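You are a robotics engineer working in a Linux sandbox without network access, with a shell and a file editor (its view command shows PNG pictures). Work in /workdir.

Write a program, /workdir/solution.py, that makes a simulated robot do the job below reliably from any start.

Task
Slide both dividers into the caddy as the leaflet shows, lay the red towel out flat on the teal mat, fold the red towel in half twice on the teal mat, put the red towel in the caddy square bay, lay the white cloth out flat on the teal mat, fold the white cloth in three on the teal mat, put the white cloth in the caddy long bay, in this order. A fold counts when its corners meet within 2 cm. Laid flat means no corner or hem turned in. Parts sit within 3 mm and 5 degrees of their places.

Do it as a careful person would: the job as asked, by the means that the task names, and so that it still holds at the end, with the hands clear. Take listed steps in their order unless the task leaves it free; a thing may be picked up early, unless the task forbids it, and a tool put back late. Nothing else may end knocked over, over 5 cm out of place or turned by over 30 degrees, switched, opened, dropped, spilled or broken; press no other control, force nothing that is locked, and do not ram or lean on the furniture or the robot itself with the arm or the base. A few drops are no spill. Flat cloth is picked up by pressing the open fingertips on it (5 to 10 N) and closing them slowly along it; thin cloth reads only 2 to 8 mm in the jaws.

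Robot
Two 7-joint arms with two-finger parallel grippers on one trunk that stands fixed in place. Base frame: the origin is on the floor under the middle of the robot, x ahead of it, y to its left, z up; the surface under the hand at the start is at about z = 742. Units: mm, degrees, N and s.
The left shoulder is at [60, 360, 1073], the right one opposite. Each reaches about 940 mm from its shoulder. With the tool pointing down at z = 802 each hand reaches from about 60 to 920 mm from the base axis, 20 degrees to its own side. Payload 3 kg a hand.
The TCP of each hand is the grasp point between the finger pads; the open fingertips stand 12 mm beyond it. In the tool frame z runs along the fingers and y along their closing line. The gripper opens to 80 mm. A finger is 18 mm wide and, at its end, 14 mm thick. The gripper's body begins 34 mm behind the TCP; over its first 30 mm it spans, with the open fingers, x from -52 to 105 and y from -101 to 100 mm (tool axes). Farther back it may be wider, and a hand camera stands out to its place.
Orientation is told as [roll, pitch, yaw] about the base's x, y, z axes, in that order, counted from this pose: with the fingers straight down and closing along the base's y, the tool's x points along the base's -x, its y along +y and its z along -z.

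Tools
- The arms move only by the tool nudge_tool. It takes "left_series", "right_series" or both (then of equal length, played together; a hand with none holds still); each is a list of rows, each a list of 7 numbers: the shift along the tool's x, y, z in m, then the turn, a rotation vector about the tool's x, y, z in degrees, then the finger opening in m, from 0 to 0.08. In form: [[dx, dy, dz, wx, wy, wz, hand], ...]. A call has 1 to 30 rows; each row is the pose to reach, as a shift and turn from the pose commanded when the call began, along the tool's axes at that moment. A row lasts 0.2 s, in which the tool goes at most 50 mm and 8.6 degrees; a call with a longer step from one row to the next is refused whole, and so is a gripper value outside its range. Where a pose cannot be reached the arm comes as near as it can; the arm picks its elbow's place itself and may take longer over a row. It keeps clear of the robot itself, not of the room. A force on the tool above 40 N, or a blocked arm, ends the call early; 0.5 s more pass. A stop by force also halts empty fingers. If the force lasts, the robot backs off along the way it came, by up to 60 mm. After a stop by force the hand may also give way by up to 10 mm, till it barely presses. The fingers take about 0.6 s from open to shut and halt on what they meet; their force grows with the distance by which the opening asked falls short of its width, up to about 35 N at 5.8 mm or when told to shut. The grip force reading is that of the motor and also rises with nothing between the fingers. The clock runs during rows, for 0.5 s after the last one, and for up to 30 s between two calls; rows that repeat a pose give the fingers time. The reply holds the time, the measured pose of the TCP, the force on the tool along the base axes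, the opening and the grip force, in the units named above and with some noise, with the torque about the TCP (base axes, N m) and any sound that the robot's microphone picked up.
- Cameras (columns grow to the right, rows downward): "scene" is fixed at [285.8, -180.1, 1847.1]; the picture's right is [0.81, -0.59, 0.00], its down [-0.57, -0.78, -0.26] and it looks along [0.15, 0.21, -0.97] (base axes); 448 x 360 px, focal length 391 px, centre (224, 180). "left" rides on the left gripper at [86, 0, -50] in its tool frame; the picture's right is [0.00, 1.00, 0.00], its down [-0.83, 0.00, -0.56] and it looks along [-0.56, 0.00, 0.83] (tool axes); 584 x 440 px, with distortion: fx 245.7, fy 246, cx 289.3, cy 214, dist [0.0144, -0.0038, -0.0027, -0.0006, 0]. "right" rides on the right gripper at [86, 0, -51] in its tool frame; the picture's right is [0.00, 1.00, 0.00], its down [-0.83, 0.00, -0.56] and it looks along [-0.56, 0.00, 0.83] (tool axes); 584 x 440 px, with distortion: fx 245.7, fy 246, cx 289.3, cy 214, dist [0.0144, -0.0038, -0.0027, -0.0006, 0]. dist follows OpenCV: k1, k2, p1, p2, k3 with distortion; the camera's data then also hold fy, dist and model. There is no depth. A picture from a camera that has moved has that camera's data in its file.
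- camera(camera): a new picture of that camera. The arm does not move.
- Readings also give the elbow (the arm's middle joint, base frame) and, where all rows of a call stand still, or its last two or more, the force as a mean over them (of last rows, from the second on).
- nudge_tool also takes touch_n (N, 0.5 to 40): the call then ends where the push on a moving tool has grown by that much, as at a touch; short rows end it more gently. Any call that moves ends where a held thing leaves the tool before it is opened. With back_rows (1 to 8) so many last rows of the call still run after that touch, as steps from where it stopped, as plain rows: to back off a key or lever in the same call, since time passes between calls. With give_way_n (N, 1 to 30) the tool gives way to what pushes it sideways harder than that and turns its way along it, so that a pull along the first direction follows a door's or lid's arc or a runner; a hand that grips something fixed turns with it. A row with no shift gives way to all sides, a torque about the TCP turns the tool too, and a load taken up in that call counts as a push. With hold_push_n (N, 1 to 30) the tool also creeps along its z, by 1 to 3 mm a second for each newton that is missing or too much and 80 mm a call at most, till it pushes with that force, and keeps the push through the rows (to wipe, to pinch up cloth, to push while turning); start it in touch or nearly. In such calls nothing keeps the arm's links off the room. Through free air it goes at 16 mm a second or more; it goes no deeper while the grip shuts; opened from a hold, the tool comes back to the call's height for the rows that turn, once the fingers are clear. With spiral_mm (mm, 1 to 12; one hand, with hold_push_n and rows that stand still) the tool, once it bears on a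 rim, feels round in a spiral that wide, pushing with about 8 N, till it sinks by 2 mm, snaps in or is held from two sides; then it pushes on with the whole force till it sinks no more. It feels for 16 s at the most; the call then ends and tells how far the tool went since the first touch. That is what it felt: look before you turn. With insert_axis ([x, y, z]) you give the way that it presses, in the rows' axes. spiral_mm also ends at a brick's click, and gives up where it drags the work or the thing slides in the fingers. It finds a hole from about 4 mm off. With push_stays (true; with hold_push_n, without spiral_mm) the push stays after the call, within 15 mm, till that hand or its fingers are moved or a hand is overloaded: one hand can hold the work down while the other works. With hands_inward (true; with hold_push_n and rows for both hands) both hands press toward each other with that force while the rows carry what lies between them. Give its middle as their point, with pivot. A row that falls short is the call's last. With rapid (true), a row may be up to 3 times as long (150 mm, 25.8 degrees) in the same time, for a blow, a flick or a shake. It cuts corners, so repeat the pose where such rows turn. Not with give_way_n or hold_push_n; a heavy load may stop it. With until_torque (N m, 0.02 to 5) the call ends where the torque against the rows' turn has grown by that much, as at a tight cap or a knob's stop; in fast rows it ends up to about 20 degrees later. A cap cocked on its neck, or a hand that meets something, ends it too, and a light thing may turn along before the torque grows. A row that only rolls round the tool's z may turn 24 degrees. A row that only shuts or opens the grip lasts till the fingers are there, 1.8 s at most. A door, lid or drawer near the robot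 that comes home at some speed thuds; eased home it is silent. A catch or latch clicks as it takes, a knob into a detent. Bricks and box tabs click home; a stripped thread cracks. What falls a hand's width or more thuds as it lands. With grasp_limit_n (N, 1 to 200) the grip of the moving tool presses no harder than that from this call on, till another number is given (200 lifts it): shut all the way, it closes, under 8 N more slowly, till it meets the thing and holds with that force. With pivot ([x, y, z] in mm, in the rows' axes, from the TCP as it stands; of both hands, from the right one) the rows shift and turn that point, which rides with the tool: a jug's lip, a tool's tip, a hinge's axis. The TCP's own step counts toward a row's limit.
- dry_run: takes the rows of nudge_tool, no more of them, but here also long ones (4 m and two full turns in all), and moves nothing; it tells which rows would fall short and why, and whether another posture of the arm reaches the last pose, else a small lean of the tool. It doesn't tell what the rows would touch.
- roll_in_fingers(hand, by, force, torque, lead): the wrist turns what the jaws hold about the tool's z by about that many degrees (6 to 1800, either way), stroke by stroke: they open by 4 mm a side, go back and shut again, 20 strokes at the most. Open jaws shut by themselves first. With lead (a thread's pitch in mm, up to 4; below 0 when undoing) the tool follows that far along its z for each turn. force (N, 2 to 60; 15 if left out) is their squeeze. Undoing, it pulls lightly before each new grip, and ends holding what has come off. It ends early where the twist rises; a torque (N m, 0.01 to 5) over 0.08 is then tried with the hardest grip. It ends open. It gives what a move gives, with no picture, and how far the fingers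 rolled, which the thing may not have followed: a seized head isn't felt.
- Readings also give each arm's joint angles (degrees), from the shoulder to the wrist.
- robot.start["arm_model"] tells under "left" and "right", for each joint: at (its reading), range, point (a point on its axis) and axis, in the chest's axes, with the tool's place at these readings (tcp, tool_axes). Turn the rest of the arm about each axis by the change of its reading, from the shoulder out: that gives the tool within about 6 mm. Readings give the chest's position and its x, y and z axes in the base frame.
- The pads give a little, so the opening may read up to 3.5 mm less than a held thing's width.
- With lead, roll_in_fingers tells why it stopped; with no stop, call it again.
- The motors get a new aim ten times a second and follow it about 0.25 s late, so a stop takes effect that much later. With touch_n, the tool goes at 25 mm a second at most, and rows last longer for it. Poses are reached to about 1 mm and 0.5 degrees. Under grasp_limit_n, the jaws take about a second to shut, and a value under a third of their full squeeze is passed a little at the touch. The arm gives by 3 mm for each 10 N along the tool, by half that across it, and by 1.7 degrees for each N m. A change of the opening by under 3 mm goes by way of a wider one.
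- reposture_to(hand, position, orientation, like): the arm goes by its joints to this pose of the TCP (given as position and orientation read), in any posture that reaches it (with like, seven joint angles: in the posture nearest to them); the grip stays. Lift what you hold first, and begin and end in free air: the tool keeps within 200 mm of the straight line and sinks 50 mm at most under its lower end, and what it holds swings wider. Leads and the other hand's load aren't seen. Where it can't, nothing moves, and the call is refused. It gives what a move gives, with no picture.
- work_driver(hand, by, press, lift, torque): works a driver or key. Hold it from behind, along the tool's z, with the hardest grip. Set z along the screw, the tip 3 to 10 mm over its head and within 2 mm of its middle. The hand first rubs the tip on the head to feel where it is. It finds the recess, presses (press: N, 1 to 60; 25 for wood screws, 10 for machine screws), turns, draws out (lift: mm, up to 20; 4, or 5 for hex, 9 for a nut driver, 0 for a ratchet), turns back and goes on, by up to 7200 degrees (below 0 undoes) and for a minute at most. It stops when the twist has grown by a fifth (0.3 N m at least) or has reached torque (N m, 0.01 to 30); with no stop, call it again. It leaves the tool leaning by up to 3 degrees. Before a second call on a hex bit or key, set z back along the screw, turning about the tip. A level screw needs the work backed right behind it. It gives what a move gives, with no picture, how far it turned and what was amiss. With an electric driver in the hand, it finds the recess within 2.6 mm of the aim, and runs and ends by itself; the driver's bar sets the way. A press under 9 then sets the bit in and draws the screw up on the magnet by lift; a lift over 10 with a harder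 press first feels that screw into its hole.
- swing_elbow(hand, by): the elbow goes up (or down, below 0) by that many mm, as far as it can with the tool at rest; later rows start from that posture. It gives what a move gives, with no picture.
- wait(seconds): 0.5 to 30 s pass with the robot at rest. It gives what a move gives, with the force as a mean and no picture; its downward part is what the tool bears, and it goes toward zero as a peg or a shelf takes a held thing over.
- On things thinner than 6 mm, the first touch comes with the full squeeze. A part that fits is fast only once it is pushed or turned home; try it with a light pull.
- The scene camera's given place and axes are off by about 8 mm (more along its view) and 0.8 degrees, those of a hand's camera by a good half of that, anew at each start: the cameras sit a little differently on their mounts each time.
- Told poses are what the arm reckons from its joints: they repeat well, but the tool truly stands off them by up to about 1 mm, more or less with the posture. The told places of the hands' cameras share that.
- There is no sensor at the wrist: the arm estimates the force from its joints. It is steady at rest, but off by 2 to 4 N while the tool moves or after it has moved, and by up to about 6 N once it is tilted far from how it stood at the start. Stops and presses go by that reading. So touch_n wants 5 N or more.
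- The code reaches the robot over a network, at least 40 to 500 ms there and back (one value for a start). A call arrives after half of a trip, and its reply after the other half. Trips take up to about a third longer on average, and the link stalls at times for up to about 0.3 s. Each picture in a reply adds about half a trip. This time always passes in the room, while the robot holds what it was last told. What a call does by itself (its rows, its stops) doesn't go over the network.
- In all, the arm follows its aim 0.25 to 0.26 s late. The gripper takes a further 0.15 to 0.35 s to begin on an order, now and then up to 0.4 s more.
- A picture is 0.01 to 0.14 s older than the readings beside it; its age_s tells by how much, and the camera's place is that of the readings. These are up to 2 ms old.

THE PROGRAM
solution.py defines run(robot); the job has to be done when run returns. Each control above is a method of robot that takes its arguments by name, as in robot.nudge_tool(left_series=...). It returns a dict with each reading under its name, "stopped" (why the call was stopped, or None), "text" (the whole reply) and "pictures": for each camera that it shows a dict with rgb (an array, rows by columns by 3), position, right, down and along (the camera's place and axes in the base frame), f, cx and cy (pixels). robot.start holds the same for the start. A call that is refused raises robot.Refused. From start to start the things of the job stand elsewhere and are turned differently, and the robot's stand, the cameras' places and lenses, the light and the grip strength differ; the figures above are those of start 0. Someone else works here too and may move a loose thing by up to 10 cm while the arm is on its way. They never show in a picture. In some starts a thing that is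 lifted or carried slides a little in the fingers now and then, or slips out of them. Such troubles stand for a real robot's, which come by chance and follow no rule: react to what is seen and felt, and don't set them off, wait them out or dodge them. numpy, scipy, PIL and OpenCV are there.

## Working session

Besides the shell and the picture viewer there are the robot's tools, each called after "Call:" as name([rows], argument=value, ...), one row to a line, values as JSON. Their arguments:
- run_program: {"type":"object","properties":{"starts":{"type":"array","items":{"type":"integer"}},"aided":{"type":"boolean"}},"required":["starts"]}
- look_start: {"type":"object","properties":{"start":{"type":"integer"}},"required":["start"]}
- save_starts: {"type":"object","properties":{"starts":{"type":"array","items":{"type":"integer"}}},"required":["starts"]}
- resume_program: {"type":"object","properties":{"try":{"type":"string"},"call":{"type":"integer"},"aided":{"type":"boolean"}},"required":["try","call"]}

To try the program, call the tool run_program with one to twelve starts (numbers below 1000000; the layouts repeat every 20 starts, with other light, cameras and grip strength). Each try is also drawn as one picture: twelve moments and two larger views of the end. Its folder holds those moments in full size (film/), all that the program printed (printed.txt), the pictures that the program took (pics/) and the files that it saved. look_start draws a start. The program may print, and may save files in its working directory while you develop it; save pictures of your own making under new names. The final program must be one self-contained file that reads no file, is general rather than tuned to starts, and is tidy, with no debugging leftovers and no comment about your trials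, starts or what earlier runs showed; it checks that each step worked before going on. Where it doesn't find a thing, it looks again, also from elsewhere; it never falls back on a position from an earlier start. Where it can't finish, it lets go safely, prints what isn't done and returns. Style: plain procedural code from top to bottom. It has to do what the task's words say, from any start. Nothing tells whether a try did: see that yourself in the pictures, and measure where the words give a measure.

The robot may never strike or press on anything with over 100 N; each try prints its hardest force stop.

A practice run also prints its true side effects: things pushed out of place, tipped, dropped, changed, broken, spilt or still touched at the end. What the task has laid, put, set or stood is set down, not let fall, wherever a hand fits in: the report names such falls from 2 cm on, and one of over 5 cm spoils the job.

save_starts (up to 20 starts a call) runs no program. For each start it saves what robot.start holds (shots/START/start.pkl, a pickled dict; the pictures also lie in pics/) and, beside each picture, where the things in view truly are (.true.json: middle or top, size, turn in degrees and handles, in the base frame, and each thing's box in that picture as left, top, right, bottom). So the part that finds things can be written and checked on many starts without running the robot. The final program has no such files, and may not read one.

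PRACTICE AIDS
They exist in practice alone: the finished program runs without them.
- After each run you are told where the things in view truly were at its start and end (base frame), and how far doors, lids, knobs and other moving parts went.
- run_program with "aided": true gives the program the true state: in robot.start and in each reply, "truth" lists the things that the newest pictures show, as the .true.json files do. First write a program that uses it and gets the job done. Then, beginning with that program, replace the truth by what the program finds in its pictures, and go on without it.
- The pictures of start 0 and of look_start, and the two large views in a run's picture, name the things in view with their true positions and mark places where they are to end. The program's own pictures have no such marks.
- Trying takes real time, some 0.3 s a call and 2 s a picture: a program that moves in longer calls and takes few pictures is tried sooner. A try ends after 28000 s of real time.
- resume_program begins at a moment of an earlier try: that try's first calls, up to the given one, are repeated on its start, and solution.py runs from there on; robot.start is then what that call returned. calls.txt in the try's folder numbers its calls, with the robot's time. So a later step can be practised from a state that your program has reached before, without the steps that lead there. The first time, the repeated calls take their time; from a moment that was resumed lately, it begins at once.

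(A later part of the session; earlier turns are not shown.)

View /workdir/v/a.png

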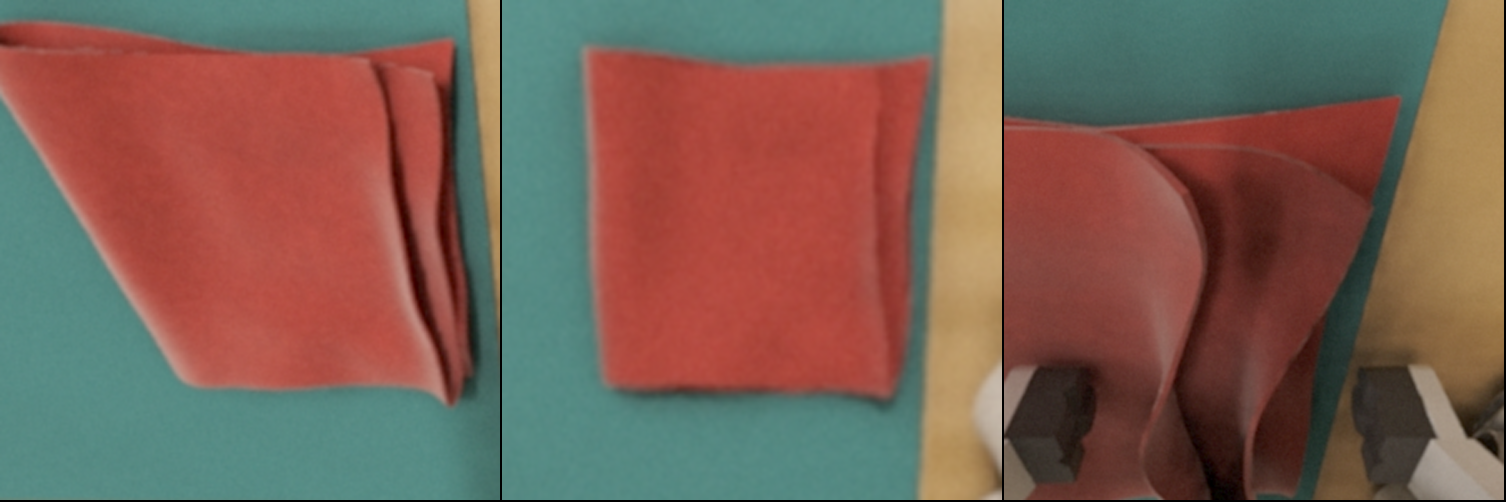

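```bash
cd /workdir; cat dev/e29.py; for d in runs/027_* runs/032_*; do if grep -q "white cloth" $d/log.txt; then echo == $d; grep -E "VAR|CLOTH|white cloth|FAILED|TROUBLE|WALL|LAY|FETCH|SMOOTH|raised" $d/log.txt | awk '/VAR white/{p=1} p' | cut -c1-170 | tail -14; fi; done | head -150
```

```text
def run(robot):
    dbegin(robot); v=variant(robot)
    k=[0,2,3,5,6,9,10,11,4,12,14,16].index(v)
    quickstate()
    if k<8:
        col='red'
        var=[dict(mode='one',leans=(0,0),rims=(5,0),tip=0,steady=0),dict(mode='one',leans=(0,0),rims=(5,4),tip=-25,steady=1),
             dict(mode='one',leans=(0,0),rims=(5,0),tip=25,steady=1),dict(mode='one',leans=(0,0),rims=(5,10),tip=0,steady=1),
             dict(mode='two',leans=(0,-13),rims=(5,3),slide=10,steady=1),dict(mode='two',leans=(0,-13),rims=(5,3),slide=14,steady=0),
             dict(mode='two',leans=(-8,-8),rims=(5,3),slide=14,steady=1),dict(mode='two',leans=(3,-14),rims=(4,6),slide=12,steady=1)][k]
        TUNE.update(prefer=1.0,rounds=5,good=0.925)
    else:
        col='white'
        var=dict(zover=[-8,-3][k%2],steady=(k//2)%2,bite=(34,28,[44,48][k%2],30))
        TUNE.update(prefer=0.0,rounds=4,good=0.925)
        try: quick_dividers()
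        except Trouble as t: log('DIV',t); set_grip({'left':40.0})
        quick_red_away()
    park('right'); feel_mat('left'); calibrate('left')
    TUNE.update(var); log('VAR',col,var)
    try:
        (do_red if col=='red' else do_white)()
        if TUNE['mode']=='two' or col=='white':
            park('left'); look_down('right',bay_middle(col),300); log('CLOTH',_N[0],'END',bay_middle(col)); tshow(CLOTH_NAME[col])
    except Trouble as t:
        print('FAILED',t); log('FAILED',t); show()
== runs/027_start0
[531|1107] SMOOTH
[555|1138] CLOTH 17  [510.5, 52.4] 1.7 LxW 259.5 253.0 gap 10.3 area% 88.6
[555|1138]  white cloth [[378, 176, 743], [392, -76, 743], [642, -59, 743], [637, 174, 743]] open 95.0 top 759.0
[555|1138] LAY [414.3, 162.1] [428.4, -57.8] 3.5 1.5 True
[583|1198] raised 1.6 1.6 edge
[616|1280] CLOTH 18  [511.2, 46.8] -3.6 LxW 265.8 253.9 gap 20.5 area% 86.5
[616|1280]  white cloth [[391, 179, 761], [375, -59, 745], [614, -70, 752], [636, 168, 743]] open 91.0 top 772.0
[640|1327] raised 2.0 1.8 face
[660|1369] CLOTH 20 F1 [432.5, 54.4] 86.1 LxW 261.6 92.9 gap 16.4 area% 30.5
[660|1369]  white cloth [[398, 189, 744], [382, -60, 743], [446, -66, 763], [467, 177, 757]] open 34.0 top 770.0
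[684|1436] raised 3.6 2.8 edge
[688|1462] hang white cloth [[398, 194, 796], [381, -57, 778], [397, -53, 883], [414, 172, 869]] open 16.0 top 883.0
[726|1623] CLOTH 21 END [510.0, -382.0]
[726|1623]  white cloth [[380, -409, 749], [623, -409, 745], [619, -335, 772], [384, -340, 760]] open 34.0 top 772.0
== runs/027_start11
[521|1199] raised 2.3 edge
[557|1279] CLOTH 15  [524.7, 52.1] -88.7 LxW 260.3 248.4 gap 25.7 area% 86.2
[557|1279]  white cloth [[397, 181, 743], [400, -53, 743], [646, -71, 750], [644, 175, 743]] open 90.0 top 759.0
[557|1279] SMOOTH
[580|1312] CLOTH 16  [507.1, 52.7] 0.0 LxW 268.0 258.0 gap 16.2 area% 93.7
[580|1312]  white cloth [[373, 183, 743], [379, -63, 743], [634, -70, 749], [632, 180, 743]] open 99.0 top 754.0
[603|1357] raised 0.0 1.7 face
[616|1397] raised 2.0 face
[635|1436] CLOTH 18 F1 [426.6, 59.2] -86.8 LxW 269.9 102.2 gap 25.0 area% 35.1
[635|1436]  white cloth [[396, 193, 743], [396, -65, 743], [484, -69, 749], [453, 182, 744]] open 39.0 top 773.0
[657|1505] raised 4.0 2.3 edge
[660|1523] hang white cloth [[371, 202, 860], [385, -12, 743], [402, -67, 876], [388, 178, 858]] open 28.0 top 876.0
[702|1652] CLOTH 19 END [510.0, -382.0]
[702|1652]  white cloth [[364, -348, 745], [485, -325, 750], [634, -342, 745], [390, -340, 752]] open 38.0 top 778.0
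== runs/027_start12
[412|953] CLOTH 14  [502.7, 267.5] -8.0 LxW 184.8 178.7 gap 53.4 area% 36.7
[412|953]  white cloth [[439, 366, 741], [447, 207, 741], [586, 177, 743], [552, 353, 741]] open 40.0 top 784.0
[412|954] LAY [518.2, 330.0] [546.7, 186.0] 10.7 2.2 True
[429|989] raised 1.9 edge
[444|1035] raised 1.9 edge
[475|1111] CLOTH 15  [525.5, 61.1] 89.6 LxW 261.1 249.9 gap 13.6 area% 89.0
[475|1111]  white cloth [[401, 192, 743], [401, -64, 743], [649, -70, 747], [638, 177, 743]] open 94.0 top 758.0
[475|1112] SMOOTH
[496|1142] CLOTH 16  [504.7, 56.7] 87.0 LxW 263.3 259.8 gap 10.7 area% 94.4
[496|1142]  white cloth [[382, 194, 743], [369, -64, 743], [625, -77, 747], [640, 172, 743]] open 100.0 top 755.0
[526|1222] raised 1.9 1.8 face
[542|1259] CLOTH 18 F1 [432.7, 65.9] 84.6 LxW 268.4 95.8 gap 26.7 area% 31.8
[542|1259]  white cloth [[421, 202, 742], [391, -56, 743], [470, -69, 746], [470, 179, 743]] open 36.0 top 767.0
[542|1259] FAILED there is no room for both hands on the edge
== runs/027_start14
[401|918] raised 1.8 edge
[416|969] raised 2.0 edge
[447|1050] CLOTH 14  [533.4, 56.6] 1.0 LxW 260.6 255.2 gap 17.9 area% 91.1
[447|1050]  white cloth [[402, 184, 743], [404, -72, 743], [642, -66, 752], [656, 178, 743]] open 98.0 top 758.0
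[447|1050] SMOOTH
[469|1079] CLOTH 15  [509.8, 52.8] -0.3 LxW 263.7 261.3 gap 16.3 area% 94.9
[469|1079]  white cloth [[379, 186, 743], [376, -72, 743], [627, -72, 743], [639, 176, 743]] open 100.0 top 750.0
[490|1124] raised 2.2 2.0 face
[506|1157] CLOTH 17 F1 [432.2, 53.9] 89.8 LxW 260.0 101.6 gap 17.5 area% 34.2
[506|1157]  white cloth [[401, 186, 743], [401, -73, 743], [474, -73, 743], [470, 179, 744]] open 39.0 top 760.0
[525|1208] raised 12.0 2.0 edge
[527|1225] hang white cloth [[375, 183, 819], [414, -70, 803], [404, -65, 876], [410, 175, 855]] open 18.0 top 876.0
[560|1327] CLOTH 18 END [510.0, -382.0]
[560|1327]  white cloth [[436, -384, 745], [621, -348, 764], [636, -442, 755], [396, -438, 759]] open 43.0 top 783.0
== runs/027_start16
[470|1015] CLOTH 15  [512.3, 43.7] 88.4 LxW 247.6 230.4 gap 33.7 area% 70.3
[470|1015]  white cloth [[633, 163, 748], [590, -78, 746], [417, -64, 779], [428, 171, 745]] open 75.0 top 779.0
[470|1015] LAY [592.3, 153.0] [561.5, -38.7] -9.7 1.3 True
[489|1049] raised 2.2 2.2 edge
[522|1126] CLOTH 16  [509.4, 40.1] 0.3 LxW 262.5 258.5 gap 13.6 area% 93.1
[522|1126]  white cloth [[379, 171, 745], [377, -83, 743], [634, -81, 743], [631, 171, 743]] open 100.0 top 752.0
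[545|1170] raised 0.0 1.5 face
[561|1221] raised 2.2 face
[578|1257] CLOTH 18 F1 [432.9, 40.8] -88.5 LxW 261.7 97.8 gap 18.3 area% 32.8
[578|1257]  white cloth [[399, 174, 743], [396, -83, 743], [478, -82, 743], [464, 170, 744]] open 37.0 top 761.0
[597|1306] raised 3.3 2.2 edge
[600|1321] hang white cloth [[374, 191, 812], [400, -44, 743], [406, -76, 858], [402, 164, 860]] open 25.0 top 874.0
[635|1446] CLOTH 19 END [510.0, -382.0]
[635|1446]  white cloth [[364, -344, 764], [552, -291, 770], [628, -387, 762], [387, -408, 757]] open 43.0 top 826.0
== runs/027_start2
[421|940] raised 2.2 edge
[437|989] raised 2.2 edge
[470|1068] CLOTH 14  [529.0, 57.5] -89.7 LxW 257.2 256.3 gap 9.8 area% 90.9
[470|1068]  white cloth [[401, 184, 743], [401, -64, 743], [653, -65, 745], [641, 181, 743]] open 94.0 top 759.0
[470|1068] SMOOTH
[492|1099] CLOTH 15  [511.2, 54.8] -0.2 LxW 267.6 261.5 gap 15.1 area% 95.9
[492|1099]  white cloth [[378, 187, 743], [376, -65, 743], [633, -67, 743], [636, 180, 743]] open 100.0 top 750.0
[517|1149] raised 2.5 1.8 face
[535|1188] CLOTH 17 F1 [433.8, 59.4] -87.9 LxW 263.8 101.4 gap 14.9 area% 34.9
[535|1188]  white cloth [[402, 191, 743], [408, -68, 743], [476, -66, 751], [469, 179, 745]] open 37.0 top 760.0
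[555|1246] raised 3.2 5.0 edge
[558|1259] hang white cloth [[389, 189, 794], [415, -67, 793], [410, -71, 861], [400, 175, 870]] open 17.0 top 886.0
[593|1360] CLOTH 18 END [510.0, -382.0]
[593|1360]  white cloth [[378, -416, 745], [632, -394, 744], [629, -332, 767], [387, -340, 746]] open 33.0 top 774.0
== runs/027_start3
[474|966] raised 2.0 edge
[491|1025] raised 2.3 edge
[522|1104] CLOTH 17  [530.2, 53.8] 89.4 LxW 263.0 243.6 gap 8.3 area% 89.5
[522|1104]  white cloth [[409, 186, 743], [409, -70, 743], [655, -69, 743], [637, 179, 743]] open 94.0 top 756.0
[522|1104] SMOOTH
[544|1135] CLOTH 18  [519.5, 55.3] -89.8 LxW 266.6 255.9 gap 15.7 area% 92.0
[544|1135]  white cloth [[390, 187, 743], [394, -71, 743], [649, -68, 747], [619, 182, 743]] open 95.0 top 758.0
[564|1175] raised 2.2 2.2 face
[581|1214] CLOTH 20 F1 [447.3, 51.9] 88.8 LxW 265.1 100.0 gap 21.0 area% 34.4
[581|1214]  white cloth [[406, 186, 743], [415, -74, 743], [491, -71, 756], [480, 182, 746]] open 39.0 top 759.0
[601|1273] raised 3.1 2.7 edge
[603|1290] hang white cloth [[413, 189, 785], [409, -69, 786], [413, -68, 861], [418, 179, 862]] open 16.0 top 877.0
[636|1395] CLOTH 21 END [510.0, -382.0]
[636|1395]  white cloth [[378, -418, 745], [633, -401, 745], [635, -340, 765], [386, -342, 745]] open 34.0 top 773.0
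== runs/027_start4
[538|1251] raised 2.0 edge
[555|1309] raised 2.0 edge
[558|1324] WALL 150 [415, 270, 884] [-97, 28, 101, 159, -48, 37, -20]
[560|1330] WALL 158 [482, 235, 956] [-86, 30, 103, 143, -39, 53, -29]
[596|1413] CLOTH 17  [510.4, 65.1] 2.1 LxW 272.3 256.8 gap 14.8 area% 94.2
[596|1413]  white cloth [[640, 194, 748], [634, -58, 746], [379, -56, 745], [382, 186, 750]] open 98.0 top 757.0
[624|1474] raised 0.2 1.8 face
[641|1529] raised 2.5 face
[660|1575] CLOTH 19 F1 [429.8, 61.8] 89.0 LxW 262.4 97.8 gap 22.9 area% 32.4
[660|1575]  white cloth [[480, 190, 750], [451, -57, 752], [399, -60, 743], [408, 194, 743]] open 35.0 top 766.0
[682|1638] raised 3.0 2.5 edge
[684|1657] hang white cloth [[397, 184, 891], [402, -56, 877], [386, -54, 793], [407, 194, 798]] open 17.0 top 891.0
[723|1773] CLOTH 20 END [510.0, -382.0]
[723|1773]  white cloth [[383, -444, 781], [621, -410, 785], [629, -350, 745], [379, -352, 745]] open 37.0 top 786.0
== runs/027_start5
[541|1207] raised 2.2 edge
[558|1264] raised 2.2 edge
[592|1350] CLOTH 16  [523.2, 47.9] -89.3 LxW 253.8 249.8 gap 15.9 area% 83.5
[592|1350]  white cloth [[398, 174, 743], [406, -66, 743], [646, -58, 753], [647, 172, 743]] open 88.0 top 769.0
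[592|1350] SMOOTH
[616|1382] CLOTH 17  [503.3, 49.6] 0.6 LxW 261.6 256.5 gap 12.9 area% 90.8
[616|1382]  white cloth [[372, 178, 743], [381, -70, 743], [634, -63, 753], [634, 176, 743]] open 98.0 top 757.0
[644|1446] raised 2.0 2.0 face
[663|1488] CLOTH 19 F1 [432.6, 54.2] -84.6 LxW 260.8 94.2 gap 13.2 area% 33.1
[663|1488]  white cloth [[393, 183, 743], [402, -76, 743], [482, -66, 761], [464, 178, 745]] open 36.0 top 764.0
[684|1552] raised 3.0 3.0 edge
[687|1572] hang white cloth [[374, 176, 797], [423, -78, 797], [414, -65, 879], [393, 168, 871]] open 19.0 top 886.0
[724|1696] CLOTH 20 END [510.0, -382.0]
[724|1696]  white cloth [[383, -334, 745], [635, -344, 747], [634, -441, 751], [390, -432, 760]] open 39.0 top 781.0
== runs/027_start6
[482|1055] LAY [497.4, 334.8] [540.2, 171.9] 15.0 3.8 True
[502|1098] raised 1.8 2.1 edge
[534|1178] CLOTH 16  [527.3, 54.3] -89.9 LxW 257.1 254.6 gap 13.0 area% 89.2
[534|1178]  white cloth [[400, 183, 743], [403, -73, 743], [651, -75, 743], [641, 174, 743]] open 96.0 top 758.0
[534|1178] SMOOTH
[555|1209] CLOTH 17  [509.4, 50.3] -0.9 LxW 265.2 264.1 gap 13.1 area% 95.4
[555|1209]  white cloth [[379, 184, 743], [374, -73, 743], [630, -80, 744], [636, 173, 744]] open 100.0 top 749.0
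[578|1255] raised 2.1 1.8 face
[595|1286] CLOTH 19 F1 [432.8, 52.6] 89.7 LxW 262.5 103.6 gap 19.4 area% 35.4
[595|1286]  white cloth [[401, 184, 743], [408, -75, 743], [473, -78, 744], [469, 175, 745]] open 39.0 top 760.0
[615|1334] raised 11.7 2.7 edge
[617|1349] hang white cloth [[404, 143, 743], [416, -86, 811], [401, -77, 854], [406, 176, 854]] open 25.0 top 871.0
[653|1458] CLOTH 20 END [510.0, -382.0]
[653|1458]  white cloth [[493, -253, 745], [648, -360, 750], [640, -414, 754], [389, -387, 754]] open 46.0 top 805.0
```

```bash
cd /workdir; for d in runs/032_* runs/031_* runs/030_*; do if grep -q "VAR white" $d/log.txt; then echo == $d; grep -E "VAR|CLOTH|white cloth|FAILED|TROUBLE|raised" $d/log.txt | awk '/VAR white/{print} /F1/{p=1} p' | cut -c1-170 | tail -14; fi; done | head -90; cat /tmp/w.py
```

```text
== runs/032_start12
[98|159] VAR white {'zover': -3, 'steady': 0, 'bite': (34, 28, 48, 30)}
== runs/032_start14
[101|167] VAR white {'zover': -8, 'steady': 1, 'bite': (34, 28, 44, 30)}
[253|473] CLOTH 12 F1 [440.3, 58.4] -89.0 LxW 260.1 91.9 gap 15.7 area% 32.0
[253|473]  white cloth [[395, 190, 743], [400, -69, 743], [484, -66, 745], [474, 184, 747]] open 37.0 top 765.0
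[269|513] hang white cloth [[379, 190, 743], [392, -69, 743], [440, -63, 744], [437, 187, 752]] open 26.0 top 769.0
[271|519] raised 2.8 2.0 edge
[274|530] hang white cloth [[424, 202, 795], [403, -31, 743], [412, -66, 852], [415, 189, 864]] open 23.0 top 879.0
[305|612] CLOTH 13 END [510.0, -382.0]
[305|612]  white cloth [[374, -391, 758], [523, -273, 755], [625, -359, 746], [384, -357, 752]] open 40.0 top 806.0
== runs/032_start16
[110|180] VAR white {'zover': -3, 'steady': 1, 'bite': (34, 28, 48, 30)}
[403|812] CLOTH 13 F1 [476.2, 34.1] -79.4 LxW 255.4 105.4 gap 17.0 area% 33.5
[403|812]  white cloth [[422, 150, 743], [470, -99, 743], [537, -78, 743], [496, 168, 755]] open 38.0 top 766.0
[421|851] hang white cloth [[408, 146, 742], [457, -100, 743], [502, -79, 744], [456, 151, 746]] open 26.0 top 778.0
[423|859] raised 3.0 3.0 edge
[426|873] hang white cloth [[425, 153, 793], [497, -70, 788], [480, -84, 859], [424, 147, 863]] open 17.0 top 884.0
[459|964] CLOTH 14 END [510.0, -382.0]
[459|964]  white cloth [[400, -395, 745], [623, -378, 745], [639, -358, 760], [401, -347, 746]] open 30.0 top 792.0
== runs/032_start4
[110|189] VAR white {'zover': -8, 'steady': 0, 'bite': (34, 28, 44, 30)}
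== runs/031_start0
[430|813]  white cloth [[501, 377, 741], [454, 229, 741], [585, 192, 743], [582, 348, 741]] open 38.0 top 789.0
[448|848] raised 2.0 edge
[468|902] raised 1.6 edge
[506|981] CLOTH 15  [525.0, 52.5] -2.0 LxW 259.2 243.8 gap 27.8 area% 82.9
[506|981]  white cloth [[400, 179, 743], [391, -35, 743], [617, -48, 747], [648, 166, 743]] open 87.0 top 765.0
[531|1015] CLOTH 16  [505.8, 54.3] -2.4 LxW 267.6 244.9 gap 19.0 area% 88.0
[531|1015]  white cloth [[377, 183, 743], [367, -43, 743], [617, -50, 743], [635, 172, 743]] open 93.0 top 762.0
[559|1068] raised 0.2 2.0 edge
[576|1117] raised 0.0 edge
[597|1192] raised 1.4 edge
[610|1247] TROUBLE the cloth slipped out of the fingers
[641|1319] CLOTH 17  [554.9, 45.4] -15.4 LxW 168.7 140.7 gap 46.0 area% 25.7
[641|1319]  white cloth [[561, -6, 755], [507, 41, 749], [496, -1, 743], [572, -32, 743]] open 28.0 top 785.0
[641|1319] FAILED the white cloth does not lie flat
== runs/031_start10
[436|884] CLOTH 15  [506.4, 271.5] 87.0 LxW 205.3 165.8 gap 56.8 area% 35.7
[436|884]  white cloth [[497, 376, 741], [454, 214, 741], [585, 175, 743], [574, 355, 741]] open 39.0 top 786.0
[453|920] raised 2.3 edge
[472|969] raised 2.3 edge
[506|1046] CLOTH 16  [528.1, 65.2] 89.0 LxW 264.7 261.4 gap 11.8 area% 94.6
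[506|1046]  white cloth [[400, 197, 743], [394, -53, 743], [650, -67, 745], [652, 189, 744]] open 100.0 top 754.0
[532|1098] raised 2.1 2.5 face
[550|1135] CLOTH 18 F1 [460.2, 66.3] 87.8 LxW 264.4 90.7 gap 15.3 area% 31.7
[550|1135]  white cloth [[420, 199, 743], [418, -59, 743], [489, -64, 764], [500, 188, 744]] open 35.0 top 767.0
[569|1179] hang white cloth [[410, 200, 743], [399, -57, 743], [457, -55, 771], [470, 189, 743]] open 28.0 top 771.0
[572|1188] raised 11.8 2.9 edge
[574|1205] hang white cloth [[411, 158, 743], [450, -74, 802], [429, -53, 884], [443, 188, 857]] open 26.0 top 884.0
[611|1299] CLOTH 19 END [510.0, -382.0]
[611|1299]  white cloth [[461, -276, 786], [637, -376, 745], [630, -348, 769], [395, -340, 748]] open 39.0 top 802.0
== runs/031_start11
[419|815] raised 2.0 edge
[437|870] raised 2.0 edge
[471|951] CLOTH 15  [527.4, 53.8] -89.5 LxW 255.2 253.1 gap 14.5 area% 87.4
[471|951]  white cloth [[399, 180, 743], [401, -66, 743], [647, -66, 743], [644, 180, 742]] open 91.0 top 764.0
[494|980] CLOTH 16  [509.0, 50.9] -0.8 LxW 267.3 258.6 gap 16.0 area% 94.2
[494|980]  white cloth [[377, 183, 743], [372, -68, 743], [630, -74, 743], [637, 179, 743]] open 100.0 top 753.0
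[521|1029] raised 2.3 2.3 face
[540|1061] CLOTH 18 F1 [446.0, 55.5] 88.2 LxW 266.0 99.4 gap 19.8 area% 33.9
[540|1061]  white cloth [[400, 191, 743], [392, -68, 743], [470, -72, 763], [487, 178, 745]] open 38.0 top 763.0
[559|1106] hang white cloth [[389, 190, 743], [370, -61, 743], [446, -68, 773], [457, 178, 745]] open 34.0 top 773.0
[562|1114] raised 2.0 2.6 edge
[564|1131] hang white cloth [[395, 147, 743], [446, -84, 796], [416, -66, 897], [424, 180, 868]] open 23.0 top 897.0
[601|1254] CLOTH 19 END [510.0, -382.0]
[601|1254]  white cloth [[441, -316, 808], [638, -420, 745], [630, -337, 762], [391, -351, 745]] open 34.0 top 808.0
== runs/031_start12
[383|817] raised 2.6 face
[395|843] CLOTH 15  [495.1, 273.3] 14.0 LxW 189.5 177.7 gap 41.5 area% 37.3
[395|843]  white cloth [[498, 369, 741], [481, 223, 742], [608, 220, 741], [578, 343, 741]] open 41.0 top 778.0
[421|912] raised 1.9 2.7 face
[437|970] TROUBLE stopped in row 1 (left hand): the arm was blocked (upper arm on something outside); the commanded pose is now the measured one
[470|1053] CLOTH 19  [393.0, 82.8] 82.8 LxW 265.2 103.2 gap 32.8 area% 32.7
[470|1053]  white cloth [[415, 215, 742], [380, -38, 743], [413, -10, 749], [438, 185, 756]] open 37.0 top 770.0
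[488|1101] raised 1.9 2.2 edge
[516|1193] CLOTH 20  [576.8, 50.4] -89.4 LxW 271.9 165.6 gap 80.2 area% 41.8
[516|1193]  white cloth [[571, 169, 743], [627, -72, 743], [495, -29, 743], [623, 177, 774]] open 44.0 top 777.0
[534|1240] raised 2.9 1.9 edge
[562|1311] CLOTH 21  [468.9, 83.7] -71.1 LxW 261.3 231.1 gap 76.9 area% 68.7
[562|1311]  white cloth [[534, 241, 742], [617, 5, 746], [406, -63, 770], [476, 169, 747]] open 74.0 top 770.0
[562|1311] FAILED the white cloth does not lie flat
== runs/031_start14
[398|839] raised 2.2 edge
[414|894] raised 2.0 edge
[444|968] CLOTH 16  [525.7, 56.0] -89.1 LxW 264.6 251.0 gap 12.1 area% 90.7
[444|968]  white cloth [[399, 188, 743], [402, -65, 743], [652, -65, 743], [641, 181, 743]] open 96.0 top 759.0
[466|1001] CLOTH 17  [504.1, 54.9] 89.5 LxW 265.0 262.1 gap 9.5 area% 95.6
[466|1001]  white cloth [[375, 191, 743], [372, -66, 743], [629, -71, 749], [636, 179, 743]] open 100.0 top 752.0
[490|1045] raised 2.0 2.4 face
exec(open('/workdir/dev/off.py').read())
ims=[]
for d in runs(int(sys.argv[1])):
    row=[]
    L=[l.split() for l in open(d+'/log.txt')]
    tw=[float(l[0][1:].split('|')[0]) for l in L if l[1:3]==['VAR','white']]
    if not tw: continue
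    fs=[f for f in sorted(glob.glob(d+'/t_*')) if int(f[-11:-7])>tw[0]]
    for f in [f for f in fs if f[-5] in '1'][-2:]+[f for f in fs if f[-5] in '2'][-2:]:
        im=np.array(pickle.load(open(f,'rb'))['rgb']).astype(np.float32)[100:420,129:449]; im=255*(im/255)**0.8
        im=np.clip(cv2.resize(im,(170,170),interpolation=cv2.INTER_AREA),0,255).astype(np.uint8); cv2.putText(im,d[14:]+' '+f[-6:-4],(2,12),0,0.45,(255,255,0),1); row.append(im)
    row+=[np.zeros((170,170,3),np.uint8)]*(4-len(row))
    for i,l in enumerate(L):
      if l[1:2]==['CLOTH'] and l[3] in('F1','END') and i+1<len(L) and 'white' in L[i+1]:
        v=loadv(d,int(l[2])); txt=' '.join(l); mid=np.array(eval(txt[txt.index('[',2):txt.index(']',txt.index('[',2))+1]))
        c=plan(v,748,mid,170,1.0); im=np.clip(c['rgb']*1.1,0,255).astype(np.uint8).copy()
        for t in v['truth'].values():
            for p in t.get('own_corners',[]): cv2.circle(im,tuple(int(x) for x in ((np.array(p[:2])-c['origin']))[::-1]),2,(0,255,0))
        im=im[::-1,::-1] if l[3]=='F1' else np.rot90(im[::-1,::-1])
        row.append(im[85:255].copy())
    if len(row)>4: ims.append(np.hstack(row))
tile(ims,1,'v/a.png')
```

```bash
cd /workdir; python3 /tmp/w.py 27
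```

```text
(no output)
```

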